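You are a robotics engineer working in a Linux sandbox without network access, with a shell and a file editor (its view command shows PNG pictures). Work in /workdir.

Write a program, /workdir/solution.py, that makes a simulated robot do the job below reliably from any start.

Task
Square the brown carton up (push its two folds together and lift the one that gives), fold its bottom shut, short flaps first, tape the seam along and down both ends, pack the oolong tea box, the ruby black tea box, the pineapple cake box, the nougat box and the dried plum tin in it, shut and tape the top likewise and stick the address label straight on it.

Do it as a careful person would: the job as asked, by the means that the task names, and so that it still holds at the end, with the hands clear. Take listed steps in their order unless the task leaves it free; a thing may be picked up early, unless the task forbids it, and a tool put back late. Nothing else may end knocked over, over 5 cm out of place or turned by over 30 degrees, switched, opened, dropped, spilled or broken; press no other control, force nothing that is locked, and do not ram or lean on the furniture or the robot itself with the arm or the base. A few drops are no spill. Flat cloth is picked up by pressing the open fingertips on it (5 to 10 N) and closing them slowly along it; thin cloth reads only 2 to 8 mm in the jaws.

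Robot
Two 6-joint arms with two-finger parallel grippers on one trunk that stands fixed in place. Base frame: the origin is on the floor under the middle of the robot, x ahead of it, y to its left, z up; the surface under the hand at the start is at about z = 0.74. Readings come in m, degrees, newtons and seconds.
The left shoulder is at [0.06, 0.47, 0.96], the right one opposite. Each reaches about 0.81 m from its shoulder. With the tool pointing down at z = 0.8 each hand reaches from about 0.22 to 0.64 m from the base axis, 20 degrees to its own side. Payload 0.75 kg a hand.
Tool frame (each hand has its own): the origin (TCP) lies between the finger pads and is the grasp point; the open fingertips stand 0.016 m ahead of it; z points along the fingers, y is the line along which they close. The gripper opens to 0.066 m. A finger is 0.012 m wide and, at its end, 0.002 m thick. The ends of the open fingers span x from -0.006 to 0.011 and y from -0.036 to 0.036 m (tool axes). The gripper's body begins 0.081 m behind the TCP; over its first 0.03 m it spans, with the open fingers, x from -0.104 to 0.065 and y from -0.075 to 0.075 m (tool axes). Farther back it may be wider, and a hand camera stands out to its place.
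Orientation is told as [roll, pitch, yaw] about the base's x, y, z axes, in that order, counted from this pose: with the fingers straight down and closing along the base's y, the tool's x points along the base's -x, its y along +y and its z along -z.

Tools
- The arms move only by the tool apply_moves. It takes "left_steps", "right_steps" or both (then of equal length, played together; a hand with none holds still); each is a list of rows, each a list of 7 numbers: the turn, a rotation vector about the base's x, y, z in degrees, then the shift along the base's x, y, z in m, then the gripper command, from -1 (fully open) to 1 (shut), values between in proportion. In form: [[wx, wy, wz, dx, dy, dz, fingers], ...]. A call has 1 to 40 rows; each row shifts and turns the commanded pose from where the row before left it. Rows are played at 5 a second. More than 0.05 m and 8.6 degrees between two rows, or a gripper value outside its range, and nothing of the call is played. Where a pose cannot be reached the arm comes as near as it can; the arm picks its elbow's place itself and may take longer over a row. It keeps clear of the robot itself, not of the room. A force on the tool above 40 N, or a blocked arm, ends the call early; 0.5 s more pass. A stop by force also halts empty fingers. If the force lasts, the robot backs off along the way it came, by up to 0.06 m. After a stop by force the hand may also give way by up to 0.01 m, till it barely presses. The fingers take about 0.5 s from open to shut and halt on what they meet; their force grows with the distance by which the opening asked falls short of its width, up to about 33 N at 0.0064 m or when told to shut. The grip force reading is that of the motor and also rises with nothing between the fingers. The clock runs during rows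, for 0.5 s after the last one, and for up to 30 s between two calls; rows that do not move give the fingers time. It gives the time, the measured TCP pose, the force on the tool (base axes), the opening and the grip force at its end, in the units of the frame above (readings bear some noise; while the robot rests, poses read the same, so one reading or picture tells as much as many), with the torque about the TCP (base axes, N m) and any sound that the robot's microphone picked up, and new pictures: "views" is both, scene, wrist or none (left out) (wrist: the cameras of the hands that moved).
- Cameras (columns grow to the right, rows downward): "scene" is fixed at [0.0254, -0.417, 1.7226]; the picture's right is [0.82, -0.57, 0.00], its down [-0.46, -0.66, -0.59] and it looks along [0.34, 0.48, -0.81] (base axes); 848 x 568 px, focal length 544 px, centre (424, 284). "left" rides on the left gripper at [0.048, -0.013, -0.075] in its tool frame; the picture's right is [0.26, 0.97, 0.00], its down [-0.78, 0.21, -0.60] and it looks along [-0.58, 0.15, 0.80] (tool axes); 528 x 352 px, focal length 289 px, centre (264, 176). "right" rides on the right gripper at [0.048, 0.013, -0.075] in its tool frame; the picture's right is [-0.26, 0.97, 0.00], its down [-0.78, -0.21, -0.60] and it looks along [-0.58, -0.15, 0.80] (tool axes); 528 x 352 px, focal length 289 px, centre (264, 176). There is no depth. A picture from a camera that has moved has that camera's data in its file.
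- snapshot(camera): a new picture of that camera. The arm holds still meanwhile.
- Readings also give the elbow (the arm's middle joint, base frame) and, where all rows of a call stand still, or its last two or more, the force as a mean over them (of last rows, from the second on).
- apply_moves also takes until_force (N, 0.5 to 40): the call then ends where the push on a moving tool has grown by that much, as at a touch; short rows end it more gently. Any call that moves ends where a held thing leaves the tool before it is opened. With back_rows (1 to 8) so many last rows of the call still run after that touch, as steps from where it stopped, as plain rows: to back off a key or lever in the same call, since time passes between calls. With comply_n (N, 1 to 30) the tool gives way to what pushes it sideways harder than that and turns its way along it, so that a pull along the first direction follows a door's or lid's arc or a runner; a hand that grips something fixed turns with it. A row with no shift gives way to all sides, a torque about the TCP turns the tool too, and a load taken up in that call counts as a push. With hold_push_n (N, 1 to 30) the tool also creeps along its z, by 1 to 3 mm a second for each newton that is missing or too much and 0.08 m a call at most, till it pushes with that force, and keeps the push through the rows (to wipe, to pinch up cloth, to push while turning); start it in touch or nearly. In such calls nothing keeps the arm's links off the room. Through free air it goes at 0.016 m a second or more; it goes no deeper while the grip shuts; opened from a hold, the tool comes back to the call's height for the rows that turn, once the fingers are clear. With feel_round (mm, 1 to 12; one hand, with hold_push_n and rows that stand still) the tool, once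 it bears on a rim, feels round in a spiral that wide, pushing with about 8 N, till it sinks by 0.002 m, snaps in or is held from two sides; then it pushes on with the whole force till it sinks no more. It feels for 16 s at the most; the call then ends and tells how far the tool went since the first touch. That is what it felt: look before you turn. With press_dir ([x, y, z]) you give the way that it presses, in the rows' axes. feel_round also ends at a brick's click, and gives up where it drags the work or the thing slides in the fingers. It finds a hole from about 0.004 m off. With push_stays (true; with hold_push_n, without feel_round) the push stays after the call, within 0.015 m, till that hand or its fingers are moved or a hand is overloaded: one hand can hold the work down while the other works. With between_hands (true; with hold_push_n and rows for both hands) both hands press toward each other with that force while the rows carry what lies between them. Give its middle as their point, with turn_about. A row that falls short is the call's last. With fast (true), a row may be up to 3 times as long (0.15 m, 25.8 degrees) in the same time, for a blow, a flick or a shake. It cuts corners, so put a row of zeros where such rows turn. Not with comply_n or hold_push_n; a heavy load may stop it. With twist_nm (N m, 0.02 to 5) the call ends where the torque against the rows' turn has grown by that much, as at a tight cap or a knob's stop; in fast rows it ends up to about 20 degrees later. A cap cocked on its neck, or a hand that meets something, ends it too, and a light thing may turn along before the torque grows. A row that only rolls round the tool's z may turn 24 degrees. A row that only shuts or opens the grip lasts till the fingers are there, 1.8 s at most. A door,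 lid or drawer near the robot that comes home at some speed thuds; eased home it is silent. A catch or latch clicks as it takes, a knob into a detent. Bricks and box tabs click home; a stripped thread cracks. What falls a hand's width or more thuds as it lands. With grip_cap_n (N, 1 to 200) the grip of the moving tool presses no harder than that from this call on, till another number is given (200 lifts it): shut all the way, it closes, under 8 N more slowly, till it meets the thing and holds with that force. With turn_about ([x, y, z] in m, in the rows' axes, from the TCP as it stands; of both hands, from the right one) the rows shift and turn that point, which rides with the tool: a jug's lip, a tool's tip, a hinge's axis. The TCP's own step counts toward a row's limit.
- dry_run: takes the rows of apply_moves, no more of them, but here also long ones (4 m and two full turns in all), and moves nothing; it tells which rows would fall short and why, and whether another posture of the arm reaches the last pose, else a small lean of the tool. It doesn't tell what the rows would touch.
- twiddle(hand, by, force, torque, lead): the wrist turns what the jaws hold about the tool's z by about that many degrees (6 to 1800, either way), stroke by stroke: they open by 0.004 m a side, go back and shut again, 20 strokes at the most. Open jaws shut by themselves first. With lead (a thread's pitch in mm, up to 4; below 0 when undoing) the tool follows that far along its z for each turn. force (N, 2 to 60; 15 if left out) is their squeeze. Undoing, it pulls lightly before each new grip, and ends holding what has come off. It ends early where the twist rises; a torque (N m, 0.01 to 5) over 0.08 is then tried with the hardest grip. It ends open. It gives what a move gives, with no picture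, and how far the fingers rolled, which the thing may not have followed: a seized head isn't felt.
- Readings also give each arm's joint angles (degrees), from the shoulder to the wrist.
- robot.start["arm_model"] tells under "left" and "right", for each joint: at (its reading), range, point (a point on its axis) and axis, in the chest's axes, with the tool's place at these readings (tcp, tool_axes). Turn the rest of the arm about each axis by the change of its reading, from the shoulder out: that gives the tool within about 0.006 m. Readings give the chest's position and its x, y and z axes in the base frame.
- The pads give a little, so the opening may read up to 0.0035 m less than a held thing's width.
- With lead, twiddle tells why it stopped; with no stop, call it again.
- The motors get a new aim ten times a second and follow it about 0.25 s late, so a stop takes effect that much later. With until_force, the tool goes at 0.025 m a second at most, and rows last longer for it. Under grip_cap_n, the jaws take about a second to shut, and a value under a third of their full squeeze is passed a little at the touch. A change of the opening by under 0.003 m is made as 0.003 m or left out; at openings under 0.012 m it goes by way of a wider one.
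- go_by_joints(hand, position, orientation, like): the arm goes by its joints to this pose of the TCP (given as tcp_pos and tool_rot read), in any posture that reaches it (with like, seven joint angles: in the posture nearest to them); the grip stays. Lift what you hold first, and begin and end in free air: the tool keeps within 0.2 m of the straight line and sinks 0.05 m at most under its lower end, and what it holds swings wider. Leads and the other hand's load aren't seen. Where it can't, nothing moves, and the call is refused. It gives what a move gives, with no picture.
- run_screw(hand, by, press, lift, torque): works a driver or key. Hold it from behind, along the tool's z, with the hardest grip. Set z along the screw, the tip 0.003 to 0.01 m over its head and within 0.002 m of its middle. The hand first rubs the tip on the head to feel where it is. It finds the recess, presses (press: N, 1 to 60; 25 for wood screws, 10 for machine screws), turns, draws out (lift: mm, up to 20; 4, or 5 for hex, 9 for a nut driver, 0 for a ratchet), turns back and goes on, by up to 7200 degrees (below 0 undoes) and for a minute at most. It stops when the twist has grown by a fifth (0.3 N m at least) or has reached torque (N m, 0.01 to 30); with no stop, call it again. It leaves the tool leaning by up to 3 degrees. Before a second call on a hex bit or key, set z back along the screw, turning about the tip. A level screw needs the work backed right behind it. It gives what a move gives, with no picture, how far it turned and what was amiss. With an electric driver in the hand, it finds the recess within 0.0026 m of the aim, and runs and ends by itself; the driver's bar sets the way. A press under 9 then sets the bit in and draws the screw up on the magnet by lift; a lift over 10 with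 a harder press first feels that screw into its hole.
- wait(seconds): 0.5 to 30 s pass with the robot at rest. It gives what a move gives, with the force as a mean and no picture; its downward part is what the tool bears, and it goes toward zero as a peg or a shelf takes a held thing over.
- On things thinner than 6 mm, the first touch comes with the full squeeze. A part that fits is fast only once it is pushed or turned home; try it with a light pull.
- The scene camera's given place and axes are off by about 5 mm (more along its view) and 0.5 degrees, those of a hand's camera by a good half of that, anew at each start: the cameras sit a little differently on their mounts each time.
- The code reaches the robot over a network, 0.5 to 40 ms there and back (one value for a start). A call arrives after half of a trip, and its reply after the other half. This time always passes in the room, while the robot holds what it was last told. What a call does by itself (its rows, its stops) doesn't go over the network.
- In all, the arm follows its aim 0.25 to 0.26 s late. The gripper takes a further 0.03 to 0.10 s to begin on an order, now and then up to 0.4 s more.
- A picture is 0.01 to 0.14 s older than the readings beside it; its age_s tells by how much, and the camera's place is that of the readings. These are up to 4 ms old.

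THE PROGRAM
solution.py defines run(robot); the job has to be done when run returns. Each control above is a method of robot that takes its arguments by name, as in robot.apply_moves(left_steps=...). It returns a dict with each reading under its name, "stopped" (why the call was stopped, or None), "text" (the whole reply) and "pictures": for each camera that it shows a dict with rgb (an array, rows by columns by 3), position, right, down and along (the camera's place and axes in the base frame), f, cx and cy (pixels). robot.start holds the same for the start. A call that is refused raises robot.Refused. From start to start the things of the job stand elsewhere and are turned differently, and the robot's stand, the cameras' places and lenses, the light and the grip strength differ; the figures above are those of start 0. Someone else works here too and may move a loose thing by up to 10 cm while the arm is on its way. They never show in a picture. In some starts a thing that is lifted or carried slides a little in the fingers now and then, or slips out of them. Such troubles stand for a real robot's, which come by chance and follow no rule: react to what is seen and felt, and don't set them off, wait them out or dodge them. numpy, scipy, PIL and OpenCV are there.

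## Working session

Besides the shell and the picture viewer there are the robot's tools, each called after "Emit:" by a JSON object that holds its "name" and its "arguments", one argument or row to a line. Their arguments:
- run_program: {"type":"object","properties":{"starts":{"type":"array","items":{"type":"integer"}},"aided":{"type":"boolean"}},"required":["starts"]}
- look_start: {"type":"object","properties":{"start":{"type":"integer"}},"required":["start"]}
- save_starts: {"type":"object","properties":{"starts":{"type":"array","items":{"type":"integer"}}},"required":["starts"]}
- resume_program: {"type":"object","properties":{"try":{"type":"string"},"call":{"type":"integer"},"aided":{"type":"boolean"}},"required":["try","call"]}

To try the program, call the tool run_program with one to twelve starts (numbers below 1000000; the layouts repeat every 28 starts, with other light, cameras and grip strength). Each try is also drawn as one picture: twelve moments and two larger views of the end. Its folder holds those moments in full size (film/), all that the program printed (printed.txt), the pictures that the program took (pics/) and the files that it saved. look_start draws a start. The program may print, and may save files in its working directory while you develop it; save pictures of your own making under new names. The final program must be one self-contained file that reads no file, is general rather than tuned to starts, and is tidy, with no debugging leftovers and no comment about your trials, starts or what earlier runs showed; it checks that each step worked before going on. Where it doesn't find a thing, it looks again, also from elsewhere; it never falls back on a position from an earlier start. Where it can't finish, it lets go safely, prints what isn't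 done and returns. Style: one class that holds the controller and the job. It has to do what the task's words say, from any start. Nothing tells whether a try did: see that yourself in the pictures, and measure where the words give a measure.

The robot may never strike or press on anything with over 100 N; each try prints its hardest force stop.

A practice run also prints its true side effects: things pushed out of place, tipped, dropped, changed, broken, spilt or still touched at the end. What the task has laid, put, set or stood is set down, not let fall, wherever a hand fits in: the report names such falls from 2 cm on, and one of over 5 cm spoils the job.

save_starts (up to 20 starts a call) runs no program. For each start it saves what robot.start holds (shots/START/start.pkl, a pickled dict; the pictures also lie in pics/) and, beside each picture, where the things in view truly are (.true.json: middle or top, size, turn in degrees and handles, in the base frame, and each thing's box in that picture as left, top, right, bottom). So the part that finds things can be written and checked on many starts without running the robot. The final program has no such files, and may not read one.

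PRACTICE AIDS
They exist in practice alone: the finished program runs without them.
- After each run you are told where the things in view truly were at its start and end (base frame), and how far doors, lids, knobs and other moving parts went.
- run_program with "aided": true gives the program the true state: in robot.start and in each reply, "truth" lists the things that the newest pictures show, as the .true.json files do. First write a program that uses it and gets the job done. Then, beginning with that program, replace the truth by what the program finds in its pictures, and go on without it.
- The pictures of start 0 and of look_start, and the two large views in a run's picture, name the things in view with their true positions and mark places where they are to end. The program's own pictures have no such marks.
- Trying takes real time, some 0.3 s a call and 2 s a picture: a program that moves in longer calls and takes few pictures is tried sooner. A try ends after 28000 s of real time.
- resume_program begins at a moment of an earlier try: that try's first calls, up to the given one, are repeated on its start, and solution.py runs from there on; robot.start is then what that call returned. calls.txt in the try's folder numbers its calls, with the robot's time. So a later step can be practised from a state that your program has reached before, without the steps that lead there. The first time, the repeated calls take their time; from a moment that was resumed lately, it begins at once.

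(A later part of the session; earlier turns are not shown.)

```bash
cd /workdir; cat src/f_pack.py; cat dev/run.py; cat dev/drv_main.py
```

```text
    # ------------------------------------------------------------------ the job: packing

    @staticmethod
    def clamping(hand, middle, angle, gap):
        """The pose with one fingertip at an end of the carton, which is turned by the angle about its long axis."""
        side = SIDE[hand]
        T = turn(Z, 42 * side) @ tip((0, 0, 0), -side * Y, Z)
        return middle @ turn(Y, 46 + 0.91 * angle) @ shift(y=side * (END + gap)) @ pose(0.012 * T[:3, 1] * np.sign(T[1, 1] * side)) @ T

    def quarter_turn(self, before, after, place):
        """Turns the carton between two fingertips, which are so high above the table before and after."""
        step = difference(self.box, place)
        stops = [(self.box @ shift(z=TABLE + before), 0, gap) for gap in (0.02, -0.01)]
        stops += [(advanced(self.box, step * angle / 90) @ shift(z=TABLE + 0.155), angle, -0.01) for angle in range(0, 91, 10)]
        stops += [(place @ shift(z=TABLE + after - 0.002), 90, gap) for gap in (-0.01, 0.02)]
        paths = {hand: [self.clamping(hand, *stop) for stop in stops] for hand in HANDS}
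        if self.opening["left"] == self.opening["right"] == 0.02:
            self.move(**{hand: [self.clamping(hand, self.box @ shift(z=TABLE + 0.11), angle, 0.025) for angle in range(90, -1, -15)]
                         for hand in HANDS})
        else:
            self.opening.update(left=0.02, right=0.02)
            self.travel(**{hand: [self.clamping(hand, stops[2][0] @ shift(z=0.035), 0, 0.04), *paths[hand]] for hand in HANDS})
        self.move(**{hand: paths[hand][0] for hand in HANDS})
        self.settle(*HANDS)
        self.move(**{hand: paths[hand][1] for hand in HANDS}, speed=0.03)
        self.move(**{hand: paths[hand][2:-1] for hand in HANDS}, speed=0.06, spin=25)
        self.move(**{hand: paths[hand][-1] for hand in HANDS}, speed=0.05)
        self.box = place

    def turn_over(self):
        place = self.packing_place()
        self.quarter_turn(0.108, 0.0785, self.box)
        self.quarter_turn(0.0785, 0.0705, place)
        self.move(**{hand: self.clamping(hand, place @ shift(z=TABLE + 0.23), 90, 0.04) for hand in HANDS})
        self.legs = self.bent = self.tacked = False
        self.flaps = np.zeros(4)
        self.see_carton(loose=20)

    def spread_flaps(self):
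        """Bends the top flaps outward, out of the hand's way."""
        sweep = [(0.03, 0.12), (0.03, 0.058), (-0.02, 0.05), (-0.045, 0.025), (-0.052, -0.012), (-0.055, 0.04), (-0.055, 0.12)]
        for across, half, opening, pitch in ((Y, HALF_LENGTH, OPEN, 62), (X, HALF_WIDTH, 0, 45)):
            paths = {hand: [self.box @ tip(SIDE[hand] * (half - inward) * across + (self.top() + height) * Z,
                                           bearing(-90 * SIDE[hand], pitch), -Z) for inward, height in sweep] for hand in HANDS}
            self.opening.update(left=opening, right=opening)
            self.travel(**paths)
            self.move(**{hand: paths[hand][1:5] for hand in HANDS}, speed=0.06, dwell=8)
            self.move(**{hand: paths[hand][5:] for hand in HANDS})
        self.move(**{hand: shift(y=0.15 * SIDE[hand]) @ self.aim(hand) for hand in HANDS})
        self.flaps = np.full(4, -55.0)
        self.see_carton(loose=20)

    def packing_place(self):
        return placed(max(0.362, self.edge + 0.085), np.clip(0.3 * self.lane + 0.013, self.lane - 0.07, self.lane + 0.065), 0)

    def see_goods(self, name, looks, guess, spread, least=0.1, sure=0.45):
        """The pose of the thing's foot, and its size as it stands. It is looked for upright first,
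        and in further views while its edges agree less than `sure`."""
        colour, (length, width, height), _ = GOODS[name]
        found = []
        for more, views in enumerate(looks):
            views = [dict(view, pose=inverse(guess) @ view["pose"]) for view in views]
            for size in [(length, width, height), (length, height, width), (width, height, length)][:3 if more else 1]:
                place, tint, edges = match(views, colour, size, spread)
                if tint > least and edges > 0.45 and tint + edges > 0.58 + least:
                    found.append((edges, guess @ placed(*place[:2], wrap(place[2], 180) * (size[0] != size[1]), place[3]), size))
                    if edges > sure:
                        return found[-1][1:]
        if not found:
            raise Trouble(f"the {name} is not to be seen")
        return max(found, key=lambda sighting: sighting[0])[1:]

    def pick(self, name, foot, size):
        """Lifts the thing by its long sides, and notes the hand's pose in the thing's frame."""
        y = GOODS[name][2][1]
        leans = (min(17, 7 + 340 * abs(y)), *((12, 7) if y > 0.02 else (22, 27)))
        self.held = held = easiest("left", [shift(z=size[2] - 0.006) @ turn(Y, -lean) @ DOWN for lean in leans], lambda T: [
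            self.setting(name, *stop) @ T for stop in ((0, 0.14), (0.8, 0.046), (1, 0))], ample=4 if y > 0 else 12)

        def path(foot):
            return [foot @ held @ shift(z=-0.13), foot @ held, shift(z=CARRY) @ foot @ held, self.setting(name, 0, CARRY) @ held]

        def go_over(foot):
            yaws = (0, -35, 35, -70, 70) if size[0] == size[1] else (0, 180)
            foot = easiest("left", [foot @ turn(Z, yaw) for yaw in yaws], path)
            self.travel(left=path(foot))
            return foot

        def see(looks, guess):
            foot = self.see_goods(name, looks, guess, (0.11, 0.11, 90))[0]
            if np.abs(difference(guess, foot) / (20, 20, 20, 0.03, 0.03, 0.03)).max() < 1:
                return foot
            self.move(left=guess @ held @ shift(z=-0.13))
            return go_over(foot)

        self.opening["left"] = OPEN
        foot = self.approach(go_over(foot), lambda T: dict(left=T @ held @ shift(0.035, 0, -0.065)), see)
        foot[2, 3] = (foot[2, 3] + BOARD) / 2
        self.move(left=foot @ held @ shift(z=-0.04))
        self.settle("left")
        self.descend("left", foot @ held, 0.01)
        self.jaws(left=0, grip_cap_n=16)
        if abs(self.width("left") - size[1]) > 0.007:
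            raise Trouble(f"the fingers missed the {name}")
        self.load["left"], self.origin["left"] = name, foot @ held
        self.move(left=shift(z=CARRY) @ foot @ held)

    def setting(self, name, part, height, aside=0.0):
        """The thing's pose on this part of the way from the carton's middle to its place, tilted so that the hand clears the walls."""
        _, size, (x, y) = GOODS[name]
        along = np.interp(part, (0.4, 0.8), (np.clip(y, -0.035, 0.052), y + aside)) + max(0, height - 0.14)
        tilt = turn_about((-size[1] / 2 * np.sign(x), 0, 0), Y, np.interp(height, (0.02, 0.12), (-17 * np.sign(x), -17 * (x > 0))))
        return self.box @ shift(part * x, along, BOARD + height) @ tilt @ turn(Z, 90 - 100 * height if y > 0.02 else -90)

    def set_down(self, name):
        self.move(left=self.setting(name, 0, CARRY) @ self.held, spin=35)
        self.move(left=self.setting(name, 0, 0.14) @ self.held)
        self.settle("left")
        view, held = self.view("right"), self.held
        self.see_carton(itertools.chain([[view, self.view("scene")]], self.watching_carton()), 4)
        with contextlib.suppress(Trouble):
            foot = self.see_goods(name, [[view]], self.where("left") @ inverse(held), (0.015, 0.015, 6), 0)[0]
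            held = inverse(foot) @ self.where("left")
        self.move(left=self.setting(name, 0, 0.14) @ held)
        self.move(left=self.setting(name, 0.4, 0.07) @ held, speed=0.08)
        for aside in (0, 0.008, -0.008):
            self.move(left=[self.setting(name, *stop, aside) @ held for stop in ((0.8, 0.046), (1, 0.022))], speed=0.06)
            if self.lag("left")[2] < 0.009:
                self.move(left=self.setting(name, 1, 0, aside) @ held, speed=0.06)
            if self.lag("left")[2] < 0.009:
                break
        kept = self.width("left") > 0.025
        self.jaws(left=self.width("left") + 0.009)
        self.load["left"] = None
        self.move(left=[self.setting(name, *stop) @ held for stop in ((1, 0.022), (0.4, 0.07), (0, 0.14), (0, CARRY))], speed=0.08)
        if not kept:
            raise Trouble(f"the {name} has slipped out")

    def watching_carton(self):
        return self.looks(apply(self.box, (self.top() - 0.02) * Z), ["right"])

    def find_goods(self, name):
        """Looks for the thing on its board, and else round the carton."""
        for around in (self.stock, vec(*self.box[:2, 3], BOARD)):
            with contextlib.suppress(Trouble):
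                return self.see_goods(name, self.looks(around, ["left"]), pose(around), (0.22, 0.22, 90), sure=0.58)
        raise Doubt(f"the {name} is not to be seen")

    def pack(self, name):
        self.see_carton(self.watching_carton(), 4)
        if not self.load["left"]:
            foot, size = self.find_goods(name)
            if np.all(np.abs((inverse(self.box) @ foot)[:2, 3]) < (HALF_WIDTH, HALF_LENGTH)):
                return
            self.pick(name, foot, size)
        self.set_down(name)

    # ------------------------------------------------------------------ the job: labelling

    def see_label(self, looks, guess, spread=(0.04, 0.04, 10)):
        return placed(*self.locate("label", looks, ["white"], lambda p: label(placed(*p)),
                                   (*guess[:2, 3], yaw_of(guess), guess[2, 3]), (*spread, 0.003), within=0.004, least=0.38))

    @staticmethod
    def peeling(sheet, slant, stops, pitch=18):
        """The right hand's poses that pinch the label's near end, each so far back, up and ahead."""
        return [sheet @ tool((ahead - 0.048, 0.018, height), bearing(-40, pitch), -bearing(50, 0)) @ turn(Y, slant) @ shift(z=-0.011 - back)
                for back, height, ahead in stops]

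    def taking(self, sheet, slant, pitch):
        return self.peeling(sheet, slant, ((0.032, 0.08, 0), (0.032, 0, 0), (0, 0, 0), (0, 0.06, 0), (0, 0.13, 0)), pitch)

    def laying(self, sheet, slant):
        return self.peeling(sheet, slant, ((0, 0.12, 0.012), (0, 0.07, 0.012), (0, 0.04, 0.008), (0, 0.025, 0.003), (0, 0.012, 0),
                                           (0, 0.005, 0), (0.015, 0.008, 0), (0.04, 0.012, 0), (0.06, 0.1, 0)))

    def label_places(self):
        return [self.box @ placed(x, 0, 92, self.top()) for x in (-0.024, -0.012, 0)]

    def take_label(self):
        """Pinches the label's end that juts out over the feeder, at a slant that suits the whole way to the carton."""
        def way(slant):
            return self.taking(sheet, slant, pitch) + self.laying(self.label_places()[-1], slant)

        def clear_of_gun(slant):
            handle = apply(self.gun_home, np.linspace((-0.29, 0.032, 0), (0, 0.032, 0), 30))
            rail = np.concatenate([apply(T, block((-0.022, 0, 0.022), (-0.075, 0.075), (-0.075, -0.1))) for T in way(slant)[1:3]])
            return np.linalg.norm(handle[:, None] - rail, axis=2).min() > 0.026

        def looks():
            for views in self.looks(self.feeder[:3, 3], ["right"], 0.33):
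                from_above[:] = [view for view in views if view["camera"] == "right"]
                yield views

        from_above = []
        sheet = self.see_label(looks(), self.feeder, (0.08, 0.08, 25))
        for pitch in (18, 26, 34):
            self.slant = easiest("right", [*filter(clear_of_gun, (0, -8, 8, -16, 16, -24, 24, -32, 32))] or [-32], way)
            if clear_of_gun(self.slant) and best_posture("right", way(self.slant))[1] > 3:
                break
        self.opening["right"] = 0.03
        self.travel(right=way(self.slant))
        self.feeder = self.approach(sheet, lambda T: dict(right=self.taking(T, self.slant, pitch)[1]),
                                    lambda near, T: self.see_label([from_above + near[0]], T))
        path = self.taking(self.feeder, self.slant, pitch)
        self.move(right=path[2], speed=0.03)
        self.settle("right")
        self.jaws(right=0, grip_cap_n=200)
        if self.width("right") > 0.0025:
            raise Trouble("the fingers caught the label's feeder")
        self.load["right"], self.origin["right"] = "label", path[2]
        self.move(right=path[3], speed=0.03)
        self.move(right=path[4])

    def label_is_on_feeder(self):
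        with contextlib.suppress(Trouble):
            return abs(self.see_label([[self.view("scene")]], self.feeder)[1, 3] - self.feeder[1, 3]) < 0.05
        return False

    def stick_label(self):
        """Lays the label on the carton from its drooping end on. The left hand holds that end while the right one slips off."""
        def pressing(x, height):
            return sheet @ tip((x, 0, height), bearing(180, 55), -Z)

        self.see_carton(self.looks(apply(self.box, self.top() * Z), ["left"]), 4)
        sheet = easiest("right", self.label_places(), lambda T: self.laying(T, self.slant), self.plan["right"])
        self.opening["left"], path = 0, self.laying(sheet, self.slant)
        self.travel(left=[pressing(0.1, 0.1), pressing(0.035, 0)])
        self.move(right=path[0])
        self.refresh("right")
        if self.label_is_on_feeder():
            self.load["right"] = None
            raise Trouble("the fingers missed the label")
        self.move(right=path[1], speed=0.05)
        self.settle("right")
        self.move(right=path[2:6], speed=0.03)
        self.move(left=[pressing(0.035, 0.04), pressing(0.035, -0.005)], speed=0.04, dwell=3)
        self.jaws(right=0.012)
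        self.load["right"], self.label_place = None, sheet
        self.move(right=path[6:8], speed=0.02)
        self.move(pressing(0.04, 0.04), path[8])

    def rub_label(self):
        """Strokes the label down with trailing fingers while the left hand holds the carton."""
        stroke = [self.label_place @ tip((x, 0, height), bearing(0, 50), -Z)
                  for x, height in ((0.047, 0.025), (0.047, -0.005), (-0.056, -0.005), (-0.056, 0.025))]
        self.opening.update(left=OPEN, right=0)
        self.travel([self.behind(-0.012, 0.05), self.behind(-0.02, 0)], [shift(z=0.08) @ stroke[-1], *stroke])
        self.move(left=self.behind(-0.02, -0.009), speed=0.04)
        for self.opening["right"] in (0, 0.028, 0.056):
            self.move(right=stroke, speed=0.06)
        self.move(self.behind(0, 0.07), shift(z=0.08) @ stroke[-1])

    def label(self):
        if self.label_place is None:
            if not self.load["right"]:
                self.take_label()
            self.stick_label()
        self.rub_label()
        views = next(self.looks(self.label_place[:3, 3]))
        self.see_carton(itertools.chain([views], self.looks(self.label_place[:3, 3])), 4)
        found = inverse(self.box) @ self.see_label(itertools.chain([views], self.looks(self.label_place[:3, 3])), self.label_place)
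        if abs(yaw_of(found) - 90) > 8 or abs(found[0, 3]) > HALF_WIDTH - 0.034:
            raise Doubt("the label sits askew")
"""dev harness around the final-style Job"""
import sys,os,pickle,time,glob,traceback
sys.path.insert(0,'/workdir/dev')
import built
from dev import *
built.print=lambda *a:log('#',*a)
_fit=built.fit;_match=built.match
class Rig(Dev):
    def __init__(s,robot,state=None):
        super().__init__(robot,state);s.quiet=False;built.fit=s.fit;built.match=s.match;s.nf=0
    def fit(s,views,colours,shape,guess,spread,*a,**k):
        t=time.time();p,q,sd=_fit(views,colours,shape,guess,spread,*a,**k);s.nf+=1
        U=np.where(np.array(spread)<.3,1000,1)*np.ones(len(p));U[4:]=np.where(np.array(spread)[4:]<.09,1000,1)
        log(f'   fit{s.nf} {colours[0]} n{len(views)} {I(p*U)} q{q:.2f} sd{I(sd*U)}')
        pickle.dump(dict(views=views if len(views)<15 else views[-9:],colours=colours,parts=shape(p),start=shape(np.array(guess,float)),p=p,guess=guess,spread=spread,truth=s.truth,by=sys._getframe(2).f_code.co_name),open(f'fit{s.nf:03d}.pkl','wb'))
        if s.truth: s.tell()
        return p,q,sd
    def locate(s,name,looks,colours,shape,guess,spread,*a,**k):
        if FAKE:
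            next(iter(looks));return np.array(s.robot.answer(s,name,guess),float)
        return super().locate(name,looks,colours,shape,guess,spread,*a,**k)
    def see_goods(s,name,looks,guess,spread,*a,**k):
        if FAKE:
            next(iter(looks))
            if spread[0]<.2: return guess.copy(),GOODS[name][1]
            p=s.robot.answer(s,name,guess);return placed(*p[:2],p[2]*('tin' not in name),BOARD),GOODS[name][1]
        s.frame=guess;T,size=super().see_goods(name,looks,guess,spread,*a,**k)
        log('     ->',I(apply(T,(0,0,size[2]/2))*1000),round(yaw_of(T)),'guess',I(apply(guess,(0,0,size[2]/2))*1000));return T,size
    def match(s,views,colour,size,spread):
        p,c,q=_match(views,colour,size,spread);s.nf+=1
        log(f'   fit{s.nf} {colour} n{len(views)} {I(vec(*size)*1000)} {I(p*(1000,1000,1,1000))} c{c:.2f} q{q:.2f}');l,w,h=size
        pickle.dump(dict(views=views,colours=[colour],parts=moved(placed(*p),[drum(0,0,l/2,(0,h)) if l==w else block((-l/2,l/2),(-w/2,w/2),(0,h))]),p=p,truth=s.truth,frame=s.frame),open(f'fit{s.nf:03d}.pkl','wb'))
        if s.truth: s.tell()
        return p,c,q
    def view(s,camera):
        if FAKE: return dict(camera=camera)
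        return super().view(camera)
    def see_gun_in_hand(s):
        super().see_gun_in_hand()
        if not FAKE and s.truth: s.gin=s.in_hand();log('   in hand',I(s.gin[:3,3]*1000));s.armed=1;s.B=s.box;s.see()
    def taped(s,views):
        if FAKE:
            s.nt=getattr(s,'nt',0)+1
            return np.array(((1,0,0),(1,1,0),(1,1,1))[min(s.nt-1,2) if 'TP' in os.environ else 2])[:,None]
        r=super().taped(views);log('   taped',*[''.join('.#'[int(x)] for x in a) for a in r]);s.nt=getattr(s,'nt',0)+1
        pickle.dump(dict(views=views,box=s.box,legs=s.legs),open(f'taped{s.nt}.pkl','wb'));return r
    def gaping(s,view):
        if FAKE: return False
        r=super().gaping(view);log('   gaping',r);return r
    def put_gun_back(s):
        s.armed=0;super().put_gun_back()
    def tell(s):
        c=s.call;s.call=lambda *a,**k:None
        try: s.see()
        finally: del s.call
    def move(s,*a,**k):
        fr=sys._getframe(1)
        try: super().move(*a,**k)
        finally:
            if s.verbose and not FAKE and fr.f_code.co_name!='travel':
                s.st(f'{fr.f_code.co_name}',[h for h in HANDS if k.get(h) is not None])
                if s.verbose>1: s.B=getattr(s,'box',None);s.see(pic=s.verbose>2)
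    def swing(s,h,q):
        if FAKE: s.robot.notes.append(f'swing {h[0]} {sys._getframe(2).f_code.co_name}')
        elif s.verbose: log('  swing',h,I(q))
        super().swing(h,q)
NAMES='ready opened stood square closed turned spread oolong ruby pineapple nougat dried closed2 labelled'.split()
def _fold(s):
    if s.__dict__.pop('skipfold',0): return
    Job.fold(s);s.skipfold=1;s.save('folded' if s.legs else 'folded2');del s.skipfold
Rig.fold=_fold
def _withdraw(s,hands=HANDS):
    e=sys.exc_info()[1]
    if e: log('#   line',[x.lineno for x in traceback.extract_tb(e.__traceback__) if 'built' in x.filename])
    if not FAKE: s.see(pic=True)
    Job.withdraw(s,hands)
Rig.withdraw=_withdraw
def drive(robot,verbose=1,until=None,hook=None):
    """resumes after the last saved step"""
    b=None;done=-1
    if robot.start['time_s']>1:
        f=find(robot);b=Rig(robot,f);name=f.split('/st_')[1];done=NAMES.index({'folded':'square','folded2':'dried'}.get(name,name))
    b=b or Rig(robot)
    if hook: hook(b)
    for k,(n,f) in enumerate(zip(NAMES,b.steps().values())):
        if k<=done: continue
        b.verbose=verbose.get(n,1) if isinstance(verbose,dict) else verbose
        try: b.attempt(f)
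        except Exception as e:
            log('FAILED',n,repr(e)[:300],'line',[x.lineno for x in traceback.extract_tb(e.__traceback__) if 'built' in x.filename]);b.see(pic=True)
            if not isinstance(e,Doubt): return b
            b.let_go()
        if b.truth and not FAKE: b.see()
        b.save(n)
        if n==until: break
    return b
import sys; sys.path.insert(0,'/workdir/dev')
from run import *
def run(robot):
    drive(robot,dict(closed=2,closed2=2,labelled=2))
```

```bash
cd /workdir; cat src/b_wfit.py
```

```text
def hsv_of(view):
    smooth = cv2.GaussianBlur(np.float32(view["rgb"]) / 255, (0, 0), 0.6)
    return cv2.split(cv2.cvtColor(smooth, cv2.COLOR_RGB2HSV))


def evidence(view, colours):
    """Per pixel: 1 for one of these colours, -1 for another, 0 where the dark robot may be in the way."""
    h, s, v = hsv_of(view)
    result = np.float32((v < 0.12) | (v < 0.42) & (s < 0.25)) - 1
    for name in colours:
        h0, h1, s0, s1, v0, v1 = COLOURS[name]
        result[((h - h0) % 360 <= h1 - h0) & (s >= s0) & (s <= s1) & (v >= v0) & (v <= v1)] = 1
    if colours[0] in ("white", "table"):
        result[result == 0] = -0.6
    return result


def balance(views):
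    """The gains that take the cast and the exposure out of a camera's pictures."""
    table = np.concatenate([view["rgb"][evidence(view, ["table"]) > 0] for view in views])
    return TABLE_COLOUR / np.median(table, 0) if len(table) > 5000 else np.ones(3)


def balanced(rgb, gains):
    return np.uint8(np.clip(rgb * gains, 0, 255 * min(gains.min(), 1)))


def outlines(view, parts):
    """Pixels of the convex parts' corners, and for each part the corners that make its outline."""
    pixels = np.float32(project(view, np.concatenate(parts))[0].clip(-3000, 3000))
    ends = np.cumsum([len(part) for part in parts])
    return pixels, [end - len(part) + cv2.convexHull(pixels[end - len(part):end], returnPoints=False)[:, 0]
                    for part, end in zip(parts, ends)]


def silhouette(view, parts, shrink=1):
    pixels, hulls = outlines(view, parts)
    mask = np.zeros(np.array(view["rgb"].shape[:2]) // shrink, np.uint8)
    for hull in hulls:
        cv2.fillConvexPoly(mask, np.int32(((pixels[hull] + 0.5) / shrink - 0.5) * 16), 1, cv2.LINE_8, 4)
    return mask


def sample(image, pixels):
    return cv2.remap(image, np.float32(pixels), None, cv2.INTER_LINEAR, borderValue=0)


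def edge_misses(view, image, shapes, reach):
    """How far out the seen edge lies along the outline of shapes[0] (nan: none there), and how far out
    each further shape moves that outline. Hidden stretches are left out."""
    pixels, hulls = outlines(view, shapes[0])
    a, b = np.concatenate(hulls), np.concatenate([np.roll(hull, -1) for hull in hulls])
    counts = np.int32(np.linalg.norm(pixels[b] - pixels[a], axis=1).clip(0, 600) / 4 + 0.5)
    t = np.concatenate([(np.arange(n) + 0.5) / max(n, 1) for n in counts])[:, None]
    a, b = np.repeat(a, counts), np.repeat(b, counts)
    if not len(a):
        return np.zeros(0), np.zeros((0, len(shapes) - 1))
    at, out = pixels[a] * (1 - t) + pixels[b] * t, unit(pixels[b] - pixels[a])[:, ::-1] * (1, -1)
    steps = np.arange(-reach - 2.5, reach + 2.6, 0.5)
    lines = at[:, None] + steps[:, None] * out[:, None]
    profile, model = sample(image, lines), sample(np.float32(silhouette(view, shapes[0])), lines)
    free = np.where(steps > 0, np.cumsum((model > 0.5) & (steps > 1.7), 1) == 0, True)
    rise = np.cumsum(profile * free, 1)
    step = 2 * rise[:, 5:-5] - rise[:, :-10] - rise[:, 10:]
    best = (step + 0.1 * rise[:, 5:-5] - 0.02 * np.abs(steps[5:-5])).argmax(1)
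    n = np.arange(len(best))
    miss = steps[5 + best] + 0.25 * (rise[n, best + 10] - rise[n, best] + 1)
    miss[step[n, best] < 5.5] = np.nan
    middle = len(steps) // 2
    keep = free[:, middle + 5] & ((np.abs(profile[:, [middle - 5, middle + 5]]).min(1) > 0.5) | np.isfinite(miss))
    moved = np.array([project(view, np.concatenate(shape))[0] - pixels for shape in shapes[1:]])
    return miss[keep], ((moved[:, a] * (1 - t) + moved[:, b] * t) * out).sum(2).T[keep]


def fit(views, colours, shape, guess, spread, search=True):
    """The values, about guess +- spread, with which the convex parts shape(values) best cover these colours.
    Also returns the share of the outline that lies on an edge, and the values' uncertainty."""
    guess, spread = np.array(guess, float), np.array(spread, float)
    images = [evidence(view, colours) for view in views]
    z = np.zeros(len(guess))
    if search:
        small = [cv2.resize(image, None, fx=0.25, fy=0.25, interpolation=cv2.INTER_AREA) for image in images]
        random, width = np.random.default_rng(0), np.full(len(z), 0.6)

        def cover(candidate):
            parts = shape(guess + spread * candidate)
            return sum((image + 0.5 * (image < 0) * -image)[silhouette(view, parts, 4) > 0].sum()
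                       * (np.linalg.norm(parts[0][0] - view["pose"][:3, 3]) / view["f"])
                       for view, image in zip(views, small))

        best = z[None]
        for n in (400, 150, 100, 100):
            best = np.r_[best, best[random.integers(len(best), size=n)] + width * random.normal(size=(n, len(z)))]
            best = best.clip(-1.3, 1.3)
            best = best[np.argsort([-cover(candidate) for candidate in best])[:6]]
            width = width * 0.45
        z = best[0]
    for reach in (14, 14, 10, 10, 7, 5, 4, 3, 3):
        shapes = [shape(guess + spread * (z + 0.01 * step)) for step in np.eye(len(z) + 1, len(z), -1)]
        miss, moves = map(np.concatenate, zip(*(edge_misses(*pair, shapes, reach) for pair in zip(views, images))))
        found = np.isfinite(miss)
        miss, moves = miss[found], moves[found] * 100
        step = np.zeros(len(z))
        for scale in (reach / 2, reach / 3, reach / 4):
            weight = 0.2 / scale / (1 + ((miss - moves @ step) / scale) ** 2) ** 2
            covariance = np.linalg.inv(moves.T * weight @ moves + np.eye(len(z)))
            step = covariance @ (moves.T * weight @ miss - z)
        z = z + step
    share = (np.abs(miss - moves @ step) < 1.5).sum() / (len(found) + 10)
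    return guess + spread * z, share, spread * np.sqrt(np.diag(covariance))


def rim(length, width):
    """Points round a box's or, where length and width are the same, a tin's outline, and the way out at each."""
    if length == width:
        out = np.array([bearing(a, 0) for a in range(0, 360, 9)])
        return out * length / 2, out
    out = np.repeat([X, Y, -X, -Y], 10, 0)
    return (out + np.tile(np.linspace(-0.9, 0.9, 10), 4)[:, None] * np.cross(Z, out)) * (length / 2, width / 2, 0), out


def match(views, colour, size, spread):
    """The x, y, turn and z, within the spread, of the foot of a printed box or tin: where its colour lies and its
    edges fall on the pictures' edges. A view counts as far as neither robot nor carton hides the thing, and one
    view tells no z. Also returns how well colour and edges agree."""
    outline, out = rim(*size[:2])
    top, random = size[2] * Z, np.random.default_rng(0)
    images = [(np.float32(own), np.float32(own | (evidence(view, ["card"]) < 0)), np.log(np.float32(view["rgb"]) + 40))
              for view in views for own in [evidence(view, [colour]) > 0]]

    def seen(view, image, places, points, border=cv2.BORDER_REPLICATE):
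        flat = places[:, :1] + 1j * places[:, 1:2] + np.exp(1j * np.radians(places[:, 2:3])) * (points[:, 0] + 1j * points[:, 1])
        pixels = project(view, np.dstack([flat.real, flat.imag, places[:, 3:] + points[:, 2]]))[0]
        return cv2.remap(image, np.float32(pixels), None, cv2.INTER_LINEAR, borderMode=border)

    def scores(view, own, clear, light, places, step):
        eye = apply(inverse(placed(*places[0])), view["pose"][:3, 3])
        facing, gap = ((eye - outline) * out).sum(1) > 0, max(step, 1.1 * np.linalg.norm(eye) / view["f"])
        inside = np.r_[0.85 * outline + top, 0.5 * outline[::2] + top, outline[facing] + top / 2]
        around = outline + 0.008 * out + ~facing[:, None] * top
        line, way = np.r_[outline + top, outline[facing]], gap * np.r_[out, out[facing]]
        inner, outer = (seen(view, light, places, line + side * way) for side in (-1, 1))
        lit = np.minimum(inner.max(2), outer.max(2)) > np.log(80)
        return (seen(view, own, places, inside).mean(1) - seen(view, own, places, around).mean(1),
                np.where(lit, np.tanh(np.linalg.norm(inner - outer, axis=2) / 0.45), 0.3).mean(1),
                np.clip(2 * seen(view, clear, places, inside[::3], cv2.BORDER_CONSTANT).mean(1) - 0.4, 0.02, 1))

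    best, witnesses = np.zeros((1, 4)), 0
    for count, width, step, weight in ((8000, (*spread, 0), 0.004, 0.7), (4000, (0.018, 0.018, 20, 0), 0.0025, 1),
                                       (2000, (0.004, 0.004, 5, 0.005), 0.0015, 2), (800, (0.0015, 0.0015, 1.5, 0.002), 0.001, 2)):
        steps = width * random.uniform(-1, 1, (count, 4)) * (1, 1, 1, witnesses > 1.4)
        places = np.r_[best, best[random.integers(len(best), size=count)] + steps]
        tint, edges, sight = np.swapaxes([scores(view, *image, places, step) for view, image in zip(views, images)], 0, 1)
        tint, edges = np.average(tint, 0, sight), np.average(edges, 0, sight)
        order = np.argsort(-tint - weight * edges)
        best, witnesses = places[order[:count // 200]], sight[:, order[0]].sum()
    return best[0], tint[order[0]], edges[order[0]]


# ---------------------------------------------------------------------- the things' shapes


def block(xs, ys, zs):
    return np.array(list(itertools.product(xs, ys, zs)), float)


def drum(x, y, radius, zs):
    return np.array([(x + radius * cos(a), y + radius * sin(a), z) for a in range(0, 360, 20) for z in zs])


def placed(x, y, yaw, z=0.0):
    return shift(x, y, z) @ turn(Z, yaw)


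def corners(skew):
    """The carton's inner corners about its middle: the ends of the front, left, back and right wall."""
    x, y = HALF_WIDTH * sin(skew), HALF_WIDTH * cos(skew)
    return vec((-x, y - HALF_LENGTH, 0), (-x, y + HALF_LENGTH, 0), (x, HALF_LENGTH - y, 0), (x, -HALF_LENGTH - y, 0))


def carton(skew, upper, legs):
    """The standing carton about its foot. upper: its upper flaps' angles; legs: it stands on its lower flaps."""
    ring, top = corners(skew), (LEG if legs else 0.0) + WALL
    parts = []
    for a, b, angle in zip(ring, np.roll(ring, -1, 0), upper):
        along = unit(b - a)
        out = vec(-along[1], along[0], 0)
        up, face = cos(angle) * Z - sin(angle) * out, cos(angle) * out + sin(angle) * Z
        parts.append(np.array([end + CARD * t * out + z * Z for end in (a, b) for t in (0, 1) for z in (0, top)]))
        parts.append(np.array([end + top * Z + CARD / 2 * out + r * up + CARD * t * face
                               for end in (a + 0.002 * along, b - 0.002 * along) for t in (-0.5, 0.5) for r in (0, FLAP)]))
    return parts


def lying(x, y, yaw, skew):
    """The frame of the carton's foot while it lies on its front wall, whose middle is at x, y."""
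    return placed(x, y, yaw) @ shift(LEG + WALL / 2, -HALF_WIDTH * cos(skew),
                                     TABLE + CARD + HALF_WIDTH * sin(skew)) @ turn(Y, -90)


def moved(T, parts):
    return [apply(T, part) for part in parts]


def gun(T, roll=True):
    """The tape gun's red handle, and its amber roll or only that roll's red hub.
    Its frame: on the roller, x toward the nose, y toward the roll."""
    disc = drum(-0.1025, 0.0602, 0.0535, (-0.024, 0.024)) if roll else drum(-0.1025, 0.0602, 0.037, (0.024,))
    handle = [block((a - 0.29, -0.1633), (0.022 + b, 0.0426 - b), (c - 0.0143, 0.0143 - c)) for a, b, c in 0.003 * (1 - np.eye(3))]
    return moved(T, [np.concatenate(handle), disc])


def label(T):
    return moved(T, [block((-0.057, 0.057), (-0.038, 0.038), (0,))])
```

```bash
cd /workdir; grep -h -A0 "put_gun_back" runs/10[0-4]_*/out.txt | head -40; cat dev/dev.py | head -120
```

```text
[378] 436s put_gun_back r:(364,-467,1188) e(-1,-2,-4) r(-1,0,1) F(0,0,-1) w22 
--
[407] 457s put_gun_back r:(543,-173,1065) e(-4,-1,-8) r(-1,1,0) F(-6,-5,-6) w22 
[409] 464s put_gun_back r:(324,-178,781) e(2,0,-1) r(0,0,0) F(-3,-3,1) w22 
[412] 467s put_gun_back r:(323,-179,882) e(0,-2,0) r(0,0,0) F(0,-2,-3) w40 
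--
[526] 590s put_gun_back r:(545,-168,1060) e(-3,3,-11) r(0,2,0) F(-5,-5,-6) w22 
[528] 597s put_gun_back r:(323,-175,781) e(-1,2,-1) r(0,0,-1) F(-2,-4,4) w22 
[531] 600s put_gun_back r:(320,-175,879) e(-4,2,-3) r(0,1,-1) F(0,-1,-3) w40 
--
[347] 416s put_gun_back r:(350,-494,1187) e(1,-2,-4) r(0,0,0) F(4,-2,-2) w22 
--
[376] 437s put_gun_back r:(547,-258,1064) e(0,0,-7) r(-1,1,0) F(-5,-4,-7) w22 
--
[378] 444s put_gun_back r:(352,-286,851) e(0,0,0) r(0,0,0) F(0,0,5) w22 
--
[384] 451s put_gun_back r:(545,-260,1064) e(-2,-2,-8) r(-1,1,0) F(-5,-2,-7) w22 
--
[386] 457s put_gun_back r:(357,-289,863) e(0,0,0) r(0,0,0) F(0,0,3) w22 
--
[392] 465s put_gun_back r:(546,-260,1065) e(-1,-2,-7) r(-1,1,0) F(-5,-2,-7) w22 
--
[394] 471s put_gun_back r:(351,-291,852) e(0,0,0) r(0,0,0) F(0,-3,7) w22 
--
[400] 479s put_gun_back r:(546,-259,1065) e(0,-1,-7) r(-1,1,0) F(-5,-3,-5) w22 
--
[402] 486s put_gun_back r:(351,-285,850) e(0,0,0) r(0,0,0) F(-2,-1,6) w22 
--
[418] 501s put_gun_back r:(344,-288,1136) e(0,3,-2) r(0,1,1) F(3,2,-3) w22 
--
[423] 507s put_gun_back r:(335,-294,1169) e(0,3,-6) r(-1,1,1) F(3,1,-4) w22 
--
[428] 510s put_gun_back r:(325,-300,1205) e(1,4,-7) r(-1,1,1) F(1,0,-6) w22 
--
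[433] 512s put_gun_back r:(314,-309,1241) e(2,3,-6) r(-1,1,1) F(0,0,-7) w22 
--
[445] 520s put_gun_back r:(301,-320,1279) e(2,1,-4) r(-1,1,0) F(2,2,-3) w22 
--
[450] 523s put_gun_back r:(287,-329,1312) e(3,3,-5) r(-1,1,1) F(1,1,-6) w22 
--
import sys,os,pickle,time
sys.path.insert(0,'/workdir/dev')
from built import *
from PIL import Image
np.set_printoptions(precision=4,suppress=True,linewidth=200)
_out=[]
def log(*a):
    if not _out: _out.append(open('out.txt','w'))
    _out[0].write(' '.join(map(str,a))+'\n');_out[0].flush()
def I(a): return '('+','.join(str(int(round(x))) for x in a)+')'
FAKE=bool(os.environ.get('FAKE'))
GUN='red tape gun';GC=vec(-.1415,.0505,0);GH=vec(-.2346,.0323,0)
class Dev(Job):
    def __init__(s,robot,state=None):
        s.n=0;s.k=0;s.truth={};s.say=None;s.verbose=True
        super().__init__(robot)
        if state:
            d=pickle.load(open(state if state[0]=='/' else f'/workdir/runs/{state}.pkl','rb'));s.__dict__.update(d['job']);s.k=0;s.recs=[]
        s.lg=open('log.txt','w');s.note(robot.start)
    def note(s,r):
        if r.get('truth'): s.truth={**s.truth,**{t['name']:t for t in r['truth']}};s.fresh={t['name'] for t in r['truth']}
    def save(s,name):
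        j={k:v for k,v in s.__dict__.items() if k not in('robot','lg','reading','told')}
        pickle.dump(dict(job=j,n=s.n,r={k:v for k,v in s.reading.items() if k!='pictures'},truth=s.truth),open(f'st_{name}.pkl','wb'));log('SAVED',name,'call',s.n)
    def call(s,name,**kw):
        r=super().call(name,**kw);s.n+=1;s.note(r)
        s.lg.write(f'--- {s.n} {name} { {k:v for k,v in kw.items() if "steps" not in k} }\n{r["text"]}\n');s.lg.flush()
        ex=[l for l in r['text'].split('\n') if 'stopped' in l or 'out of reach' in l or 'sound' in l or 'heard' in l]
        if ex: log(f'  [{s.n}] !!',' | '.join(ex).replace("the force on the tool changed by as much as was asked; the commanded pose now lies on the row's line, as far along as the tool got",'TOUCH')[:220])
        return r
    def rec(s):
        for h in HANDS:
            q=s.joints(h)-s.zero[h];c=follow(h,q,[s.sent[h]])[0][0];T,ax,pt=links(h,q)
            s.__dict__.setdefault('recs',[]).append((h,q,c,np.cross(ax,T[:3,3]-pt)@s.reading[h+'_force']+ax@s.reading[h+'_wrist_torque']))
    def st(s,tag='',hands=HANDS):
        o=f'[{s.n}] {s.reading["time_s"]:.0f}s {tag} '
        for h in hands:
            d=difference(s.aim(h),s.where(h));o+=f"{h[0]}:{I(s.where(h)[:3,3]*1000)} "+(f"q{I(s.plan[h])} m{follow(h,s.plan[h],[s.aim(h)])[1]:.0f} " if FAKE else f"e{I(d[3:]*1000)} r{I(d[:3])} F{I(s.reading[h+'_force'])} w{s.width(h)*1000:.0f} ")
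        log(o)
    def go(s,tag=None,**kw):
        r=s.move(**kw);s.rec()
        if tag is not None: s.st(tag,[h for h in HANDS if kw.get(h) is not None])
        return r
    def pic(s,cam,name=''):
        r=s.call('snapshot',camera=cam);p=r['pictures'][cam];s.k+=1;name=f'p{s.k:02d}_{name}_{cam}'
        Image.fromarray(p['rgb']).save(name+'.png')
        pickle.dump(dict(pic=p,r={k:v for k,v in s.reading.items() if k!='pictures'},truth=r.get('truth'),zero=s.zero),open(name+'.pkl','wb'))
        return p
    def see(s,tag='',pic=False,cam='scene'):
        s.pic(cam) if pic else s.call('snapshot',camera=cam)
        if FAKE: return
        o='';old=s.__dict__.setdefault('told',{})
        for n,t in sorted(s.truth.items()):
            if n not in s.fresh or n==GUN or 'inside' in n: continue
            if 'now' in t:
                if abs(t['now']-old.get(n,90 if 'wall' in n else 0))>1.5: o+=f"{''.join(w[0] for w in n.replace('back','K').split()[2:])}={t['now']:.0f} ";old[n]=t['now']
            elif 'centre' in t:
                v=vec(*t['centre'],t['yaw']/1000,t.get('tilt',0)/1000)
                if n not in old and n!='brown carton': old[n]=v
                if np.abs(v-old.get(n,0)).max()>.0015: o+=f"{n.split()[-2] if 'box' in n else n.split()[-1]}{I(v*1000)} ";old[n]=v
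        o+=s.gunsay() if getattr(s,'armed',0) else ''
        if o: log('     ',tag,o)
    def truebox(s):
        """frame at the table under the standing carton's middle; x toward its back wall"""
        t=s.truth['brown carton'];B=turn(Z,t['yaw']+90);c=vec(*t['centre'])+.0768*B[:3,0]
        return shift(c[0],c[1],0)@B
    def gunpose(s,h='right'):
        t=s.truth[GUN];c=vec(*t['centre']);hd=vec(*t['handles'][0]);T=s.where(h)
        G0=(T@s.gin)[:3,:3] if getattr(s,'gin',None) is not None else np.column_stack([T[:3,2],T[:3,1],-T[:3,0]])
        vr=lambda w:Rotation.from_rotvec(w,degrees=True).as_matrix()
        def f(w):
            G=vr(w)@G0;e=wrap(np.degrees(np.arctan2(G[1,0],G[0,0]))-t['yaw'])
            return np.r_[(G@(GC-GH)-(c-hd))/.0005,(np.degrees(np.arccos(np.clip(G[2,2],-1,1)))-t['tilt'])/.4,e*np.hypot(G[0,0],G[1,0])/.4*(abs(G[2,0])<.9),w/8]
        G=vr(least_squares(f,np.zeros(3)).x)@G0;G=pose((c-G@GC+hd-G@GH)/2,G);s.gin=inverse(T)@G
        return G
    def gunsay(s):
        if FAKE or GUN not in s.fresh: return 'no gun'
        G=s.gunpose();Gi=s.gin;B=getattr(s,'B',np.eye(4));t=s.truth['brown carton']
        if abs(t.get('tilt',90)-90)<5: B=turn(Z,wrap(t['yaw']+90,180));B=shift(*(vec(*t['centre'])+.0768*B[:3,0]*(1 if getattr(s,'legs',1) else -1))[:2],0)@B
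        L=inverse(B)@G
        return f"GUN {I(L[:3,3]*1000)} phi={np.degrees(np.arctan2(-L[2,0],L[1,0])):.0f} bank={np.degrees(np.arcsin(L[2,2])):.0f} skew={np.degrees(np.arcsin(-L[1,2])):.0f} | b={np.degrees(np.arctan2(-Gi[0,0],Gi[2,0])):.0f} p={np.degrees(np.arcsin(Gi[1,0])):.1f} in{I(Gi[:3,3]*1000)}"
    def reach(s,h,goal,then=(),tag='reach'):
        qs,room=follow(h,s.plan[h],subdivide(s.aim(h),[goal,*then]))
        if room>5 and min(abs(q[4]) for q in qs[:len(subdivide(s.aim(h),[goal]))])>10: return s.go(tag,**{h:goal})
        q=max(postures(h,goal)[0],key=lambda q:follow(h,q,subdivide(goal,[goal,*then]))[1]);s.swing(h,q);s.st(tag+' by joints',[h])
def gunframe(p,phi):
    """gun pose in a carton frame for travel toward -y"""
    return pose(p,np.column_stack([vec(0,cos(phi),-sin(phi)),vec(0,sin(phi),cos(phi)),X]))

def upright(b):
    t=b.truth['brown carton inside'];return shift(*t['top'][:2],0)@turn(Z,wrap(t['yaw']+90,180))

def surveyed(robot):
    """Dev with calibration; runs the survey unless resumed right after it"""
    import glob
    if robot.start['time_s']<1:
        b=Dev(robot);views=b.survey();pickle.dump(dict(views=views,mount=b.mount,truth=b.truth),open('survey.pkl','wb'));b.save('surveyed')
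    else:
        d=find(robot,'surveyed');b=Dev(robot,d+'/st_surveyed');views=pickle.load(open(f'/workdir/runs/{d}/survey.pkl','rb'))['views']
    if not FAKE: b.calibrate(views)
    return b
def find(robot,name='*'):
    import glob
    for f in sorted(glob.glob(f'/workdir/runs/*/st_{name}.pkl'),reverse=True):
        r=pickle.load(open(f,'rb')).get('r')
        if r and abs(r['time_s']-robot.start['time_s'])<1.5 and all(np.allclose(r[h+'_tcp_pos'],robot.start[h+'_tcp_pos'],atol=5e-3) for h in HANDS):
            return f.split('/')[-2] if name!='*' else f[14:-4]
    raise Exception('no saved state')
```

```bash
cd /workdir; f=$(grep -l "put_gun_back r:(352,-286,851)" runs/10[0-4]_*/out.txt); echo $f; grep -n -E "GUN|put_gun|!!|^#|fit.*maroon" $f | sed -n '/\[3[0-9][0-9]\]/,$p' | cut -c1-220 | tail -75 | head -60
```

```text
runs/101_start57/out.txt
227:  [316] !! heard: rip
229:       GUN (-5,129,869) phi=77 bank=-0 skew=-2 | b=-25 p=5.7 in(106,-9,230)
230:  [318] !! heard: rip
232:       GUN (-2,128,899) phi=70 bank=-1 skew=-1 | b=-25 p=5.5 in(107,-10,230)
234:       GUN (3,128,909) phi=61 bank=0 skew=-2 | b=-25 p=5.4 in(105,-11,231)
235:  [322] !! heard: rip
237:       carton(305,-131,866,-93,90) GUN (-1,127,912) phi=49 bank=0 skew=-2 | b=-25 p=5.5 in(106,-10,231)
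238:  [324] !! heard: rip
240:       carton(301,-132,866,-95,90) ftf=2 GUN (9,108,930) phi=44 bank=2 skew=-3 | b=-25 p=5.7 in(103,-9,231)
241:  [326] !! heard: rip
243:       GUN (8,70,929) phi=43 bank=2 skew=-1 | b=-24 p=5.5 in(103,-10,231)
244:  [328] !! heard: rip
246:       GUN (6,36,930) phi=40 bank=1 skew=-1 | b=-25 p=6.2 in(105,-7,231)
247:  [330] !! heard: rip
249:       GUN (9,0,930) phi=38 bank=1 skew=-1 | b=-24 p=6.0 in(104,-8,232)
250:  [332] !! heard: rip, snap
252:       GUN (19,-193,970) phi=45 bank=0 skew=-2 | b=-25 p=-1.5 in(106,-39,229)
254:       carton(301,-130,866,-95,90) GUN (19,-195,970) phi=45 bank=0 skew=-2 | b=-25 p=-1.4 in(106,-38,230)
255:# trying again: test
256:#   line [1685, 1397]
257:       GUN (19,-195,970) phi=45 bank=0 skew=-2 | b=-25 p=-1.4 in(106,-38,230)
259:       GUN (19,-195,972) phi=44 bank=0 skew=-3 | b=-25 p=-0.9 in(107,-37,229)
262:       GUN (18,-196,989) phi=45 bank=0 skew=-3 | b=-25 p=-1.2 in(107,-38,229)
265:       GUN (17,-196,997) phi=47 bank=2 skew=-2 | b=-25 p=-1.7 in(106,-39,230)
267:       GUN (17,-196,997) phi=47 bank=2 skew=-2 | b=-25 p=-1.7 in(106,-39,230)
268:[347] 416s put_gun_back r:(350,-494,1187) e(1,-2,-4) r(0,0,0) F(4,-2,-2) w22 
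282:[376] 437s put_gun_back r:(547,-258,1064) e(0,0,-7) r(-1,1,0) F(-5,-4,-7) w22 
283:  [378] !! stopped in row 30 (right hand): the force on the tool passed its limit at 48 N (the readings are from after the stop); the commanded pose is now the measured one
284:[378] 444s put_gun_back r:(352,-286,851) e(0,0,0) r(0,0,0) F(0,0,5) w22 
286:# trying again: stopped in row 30 (right hand): the force on the tool passed its limit at 48 N (the readings are from after the stop); the commanded pose is now the measured one
287:#   line [1685, 1236, 1266, 655, 686]
291:[384] 451s put_gun_back r:(545,-260,1064) e(-2,-2,-8) r(-1,1,0) F(-5,-2,-7) w22 
292:  [386] !! stopped in row 28 (right hand): the force on the tool passed its limit at 56 N (the readings are from after the stop); the commanded pose is now the measured one
293:[386] 457s put_gun_back r:(357,-289,863) e(0,0,0) r(0,0,0) F(0,0,3) w22 
294:# trying again: stopped in row 28 (right hand): the force on the tool passed its limit at 56 N (the readings are from after the stop); the commanded pose is now the measured one
295:#   line [1685, 1236, 1266, 655, 686]
298:[392] 465s put_gun_back r:(546,-260,1065) e(-1,-2,-7) r(-1,1,0) F(-5,-2,-7) w22 
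299:  [394] !! stopped in row 28 (right hand): the force on the tool passed its limit at 56 N (the readings are from after the stop); the commanded pose is now the measured one
300:[394] 471s put_gun_back r:(351,-291,852) e(0,0,0) r(0,0,0) F(0,-3,7) w22 
302:# trying again: stopped in row 28 (right hand): the force on the tool passed its limit at 56 N (the readings are from after the stop); the commanded pose is now the measured one
303:#   line [1685, 1236, 1266, 655, 686]
306:[400] 479s put_gun_back r:(546,-259,1065) e(0,-1,-7) r(-1,1,0) F(-5,-3,-5) w22 
307:  [402] !! stopped in row 30 (right hand): the force on the tool passed its limit at 48 N (the readings are from after the stop); the commanded pose is now the measured one
308:[402] 486s put_gun_back r:(351,-285,850) e(0,0,0) r(0,0,0) F(-2,-1,6) w22 
310:# trying again: stopped in row 30 (right hand): the force on the tool passed its limit at 48 N (the readings are from after the stop); the commanded pose is now the measured one
311:#   line [1685, 1391, 1685, 1236, 1266, 655, 686]
327:[418] 501s put_gun_back r:(344,-288,1136) e(0,3,-2) r(0,1,1) F(3,2,-3) w22 
328:# trying again: the right hand cannot reach
329:#   line [1685, 1236, 1262, 653]
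332:[423] 507s put_gun_back r:(335,-294,1169) e(0,3,-6) r(-1,1,1) F(3,1,-4) w22 
333:# trying again: the right hand cannot reach
334:#   line [1685, 1236, 1262, 653]
337:[428] 510s put_gun_back r:(325,-300,1205) e(1,4,-7) r(-1,1,1) F(1,0,-6) w22 
338:# trying again: the right hand cannot reach
339:#   line [1685, 1236, 1262, 653]
342:[433] 512s put_gun_back r:(314,-309,1241) e(2,3,-6) r(-1,1,1) F(0,0,-7) w22 
343:# trying again: the right hand cannot reach
344:#   line [1685, 1391, 1685, 1236, 1262, 653]
351:[445] 520s put_gun_back r:(301,-320,1279) e(2,1,-4) r(-1,1,0) F(2,2,-3) w22 
352:# trying again: the right hand cannot reach
```

```bash
cd /workdir; for d in runs/103_*; do echo "== $d"; cut -c1-150 $d/printed.txt | head -14; done; ls runs/103_start135 | head; cat dev/calls.py
```

```text
== runs/103_start114
trying again: the right hand cannot reach
trying again: stopped in row 27 (right hand): the force on the tool passed its limit at 56 N (the readings are from after the stop); the commanded pos
trying again: stopped in row 25 (right hand): the force on the tool passed its limit at 49 N (the readings are from after the stop); the commanded pos
trying again: stopped in row 26 (right hand): the force on the tool passed its limit at 50 N (the readings are from after the stop); the commanded pos
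trying again: stopped in row 25 (right hand): the force on the tool passed its limit at 49 N (the readings are from after the stop); the commanded pos
trying again: the carton is not to be seen
Not done: closing its bottom (the carton is not to be seen); turning it over; spreading its top flaps; packing the oolong tea box; packing the ruby bl
== runs/103_start116
trying again: stopped in row 4 (right hand): the held thing left the tool; the commanded pose is now the measured one
trying again: stopped in row 21 (left hand): the force on the tool passed its limit at 45 N (the readings are from after the stop); the commanded pose
trying again: stopped in row 21 (left hand): the force on the tool passed its limit at 45 N (the readings are from after the stop); the commanded pose
Not done: closing its bottom (stopped in row 21 (left hand): the force on the tool passed its limit at 46 N (the readings are from after the stop); th
== runs/103_start118
trying again: the carton did not give
trying again: the carton is not to be seen
trying again: the carton is not to be seen
Not done: opening the carton out (the carton is not to be seen); standing it up; squaring it up; closing its bottom; turning it over; spreading its to
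== runs/103_start121
trying again: the fingers caught the label's feeder
trying again: the fingers caught the label's feeder
trying again: the fingers caught the label's feeder
Not done: labelling it (the fingers caught the label's feeder)
== runs/103_start123
trying again: the fingers caught the label's feeder
trying again: the fingers caught the label's feeder
trying again: the fingers caught the label's feeder
Not done: labelling it (the fingers caught the label's feeder)
== runs/103_start125
trying again: the fingers came down on something
trying again: the tape is not seen to cover the seam and both ends
trying again: the tape is not seen to cover the seam and both ends
trying again: the tape is not seen to cover the seam and both ends
trying again: the fingers caught the label's feeder
trying again: the fingers caught the label's feeder
trying again: the fingers caught the label's feeder
Not done: closing its top (the tape is not seen to cover the seam and both ends); labelling it (the fingers caught the label's feeder)
== runs/103_start128
trying again: the fingers caught the label's feeder
trying again: the fingers caught the label's feeder
trying again: the fingers caught the label's feeder
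Not done: labelling it (the fingers caught the label's feeder)
== runs/103_start132
trying again: the fingers caught the label's feeder
trying again: the fingers caught the label's feeder
trying again: the fingers caught the label's feeder
Not done: labelling it (the fingers caught the label's feeder)
== runs/103_start133
trying again: the carton did not give
trying again: the carton did not give
trying again: the carton did not give
trying again: the fingers caught the label's feeder
trying again: the fingers caught the label's feeder
trying again: the fingers caught the label's feeder
Not done: labelling it (the fingers caught the label's feeder)
== runs/103_start135
trying again: the right hand cannot reach
trying again: stopped in row 22 (right hand): the force on the tool passed its limit at 40 N (the readings are from after the stop); the commanded pos
trying again: stopped in row 23 (right hand): the force on the tool passed its limit at 49 N (the readings are from after the stop); the commanded pos
trying again: stopped in row 22 (right hand): the force on the tool passed its limit at 47 N (the readings are from after the stop); the commanded pos
trying again: stopped in row 22 (right hand): the force on the tool passed its limit at 46 N (the readings are from after the stop); the commanded pos
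trying again: the carton is not to be seen
Not done: closing its bottom (the carton is not to be seen); turning it over; spreading its top flaps; packing the oolong tea box; packing the ruby bl
== runs/103_start136
trying again: the fingers caught the label's feeder
trying again: the fingers caught the label's feeder
The job is done.
== runs/103_start137
trying again: the fingers caught the label's feeder
The job is done.
calls.txt
film
film.png
pics
printed.txt
solution.py
"""calls.py run first last : compact readings"""
import sys,re
t=open(f'/workdir/runs/{sys.argv[1]}/log.txt').read().split('--- ')[1:]
for c in t:
    n=int(c.split()[0])
    if not int(sys.argv[2])<=n<=int(sys.argv[3]) or 'snapshot' in c[:20]: continue
    g=lambda k,s=1:'('+','.join(str(round(float(x)*s)) for x in re.search(k+r': \[?(.*?)\]?\n',c).group(1).split(','))+')'
    print(n,g('time_s'),*[f"{h[0]}:{g(h+'_tcp_pos',1000)} r{g(h+'_tool_rot')} F{g(h+'_force')} w{g(h+'_gripper_width',1000)}" for h in sys.argv[4:] or('left','right')],*re.findall('heard:(.*)',c))
```

```bash
cd /workdir; grep -n "stopped" runs/103_start114/calls.txt | head; sed -n '300,345p' runs/103_start114/calls.txt | cut -c1-200; ls runs/103_start114/film; ls runs/103_start114/pics | tail -20
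```

```text
300 550.6 s apply_moves
301 554.2 s apply_moves
302 555.1 s go_by_joints
303 557.2 s apply_moves
304 562.8 s apply_moves
305 566.3 s apply_moves
306 567.2 s go_by_joints
307 569.3 s apply_moves
308 574.9 s apply_moves
309 578.4 s apply_moves
310 579.3 s go_by_joints
311 581.4 s apply_moves
312 586.9 s apply_moves
313 588.7 s apply_moves
314 589.5 s go_by_joints
315 593.1 s apply_moves
316 593.9 s go_by_joints
317 596.6 s apply_moves
318 597.8 s apply_moves
319 597.8 s snapshot
320 597.9 s snapshot
321 600.7 s apply_moves
322 601.8 s apply_moves
323 601.8 s snapshot
324 601.9 s snapshot
325 607.9 s apply_moves
326 609.0 s apply_moves
327 609.0 s snapshot
328 609.1 s snapshot
329 614.6 s apply_moves
330 615.4 s go_by_joints
331 616.6 s apply_moves
332 617.4 s go_by_joints
333 618.9 s apply_moves
334 620.0 s apply_moves
335 620.0 s snapshot
336 620.0 s snapshot
337 622.9 s apply_moves
338 624.1 s apply_moves
339 624.1 s snapshot
340 624.1 s snapshot
341 630.2 s apply_moves
342 631.3 s apply_moves
343 631.4 s snapshot
344 631.4 s snapshot
345 636.9 s apply_moves
00_0s.png
01_60s.png
02_101s.png
03_147s.png
04_229s.png
05_294s.png
06_370s.png
07_428s.png
08_483s.png
09_563s.png
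10_609s.png
11_654s.png
362_left.json
362_left.png
363_scene.json
363_scene.png
366_left.json
366_left.png
367_scene.json
367_scene.png
374_left.json
374_left.png
375_scene.json
375_scene.png
378_left.json
378_left.png
379_scene.json
379_scene.png
382_left.json
382_left.png
383_scene.json
383_scene.png
```

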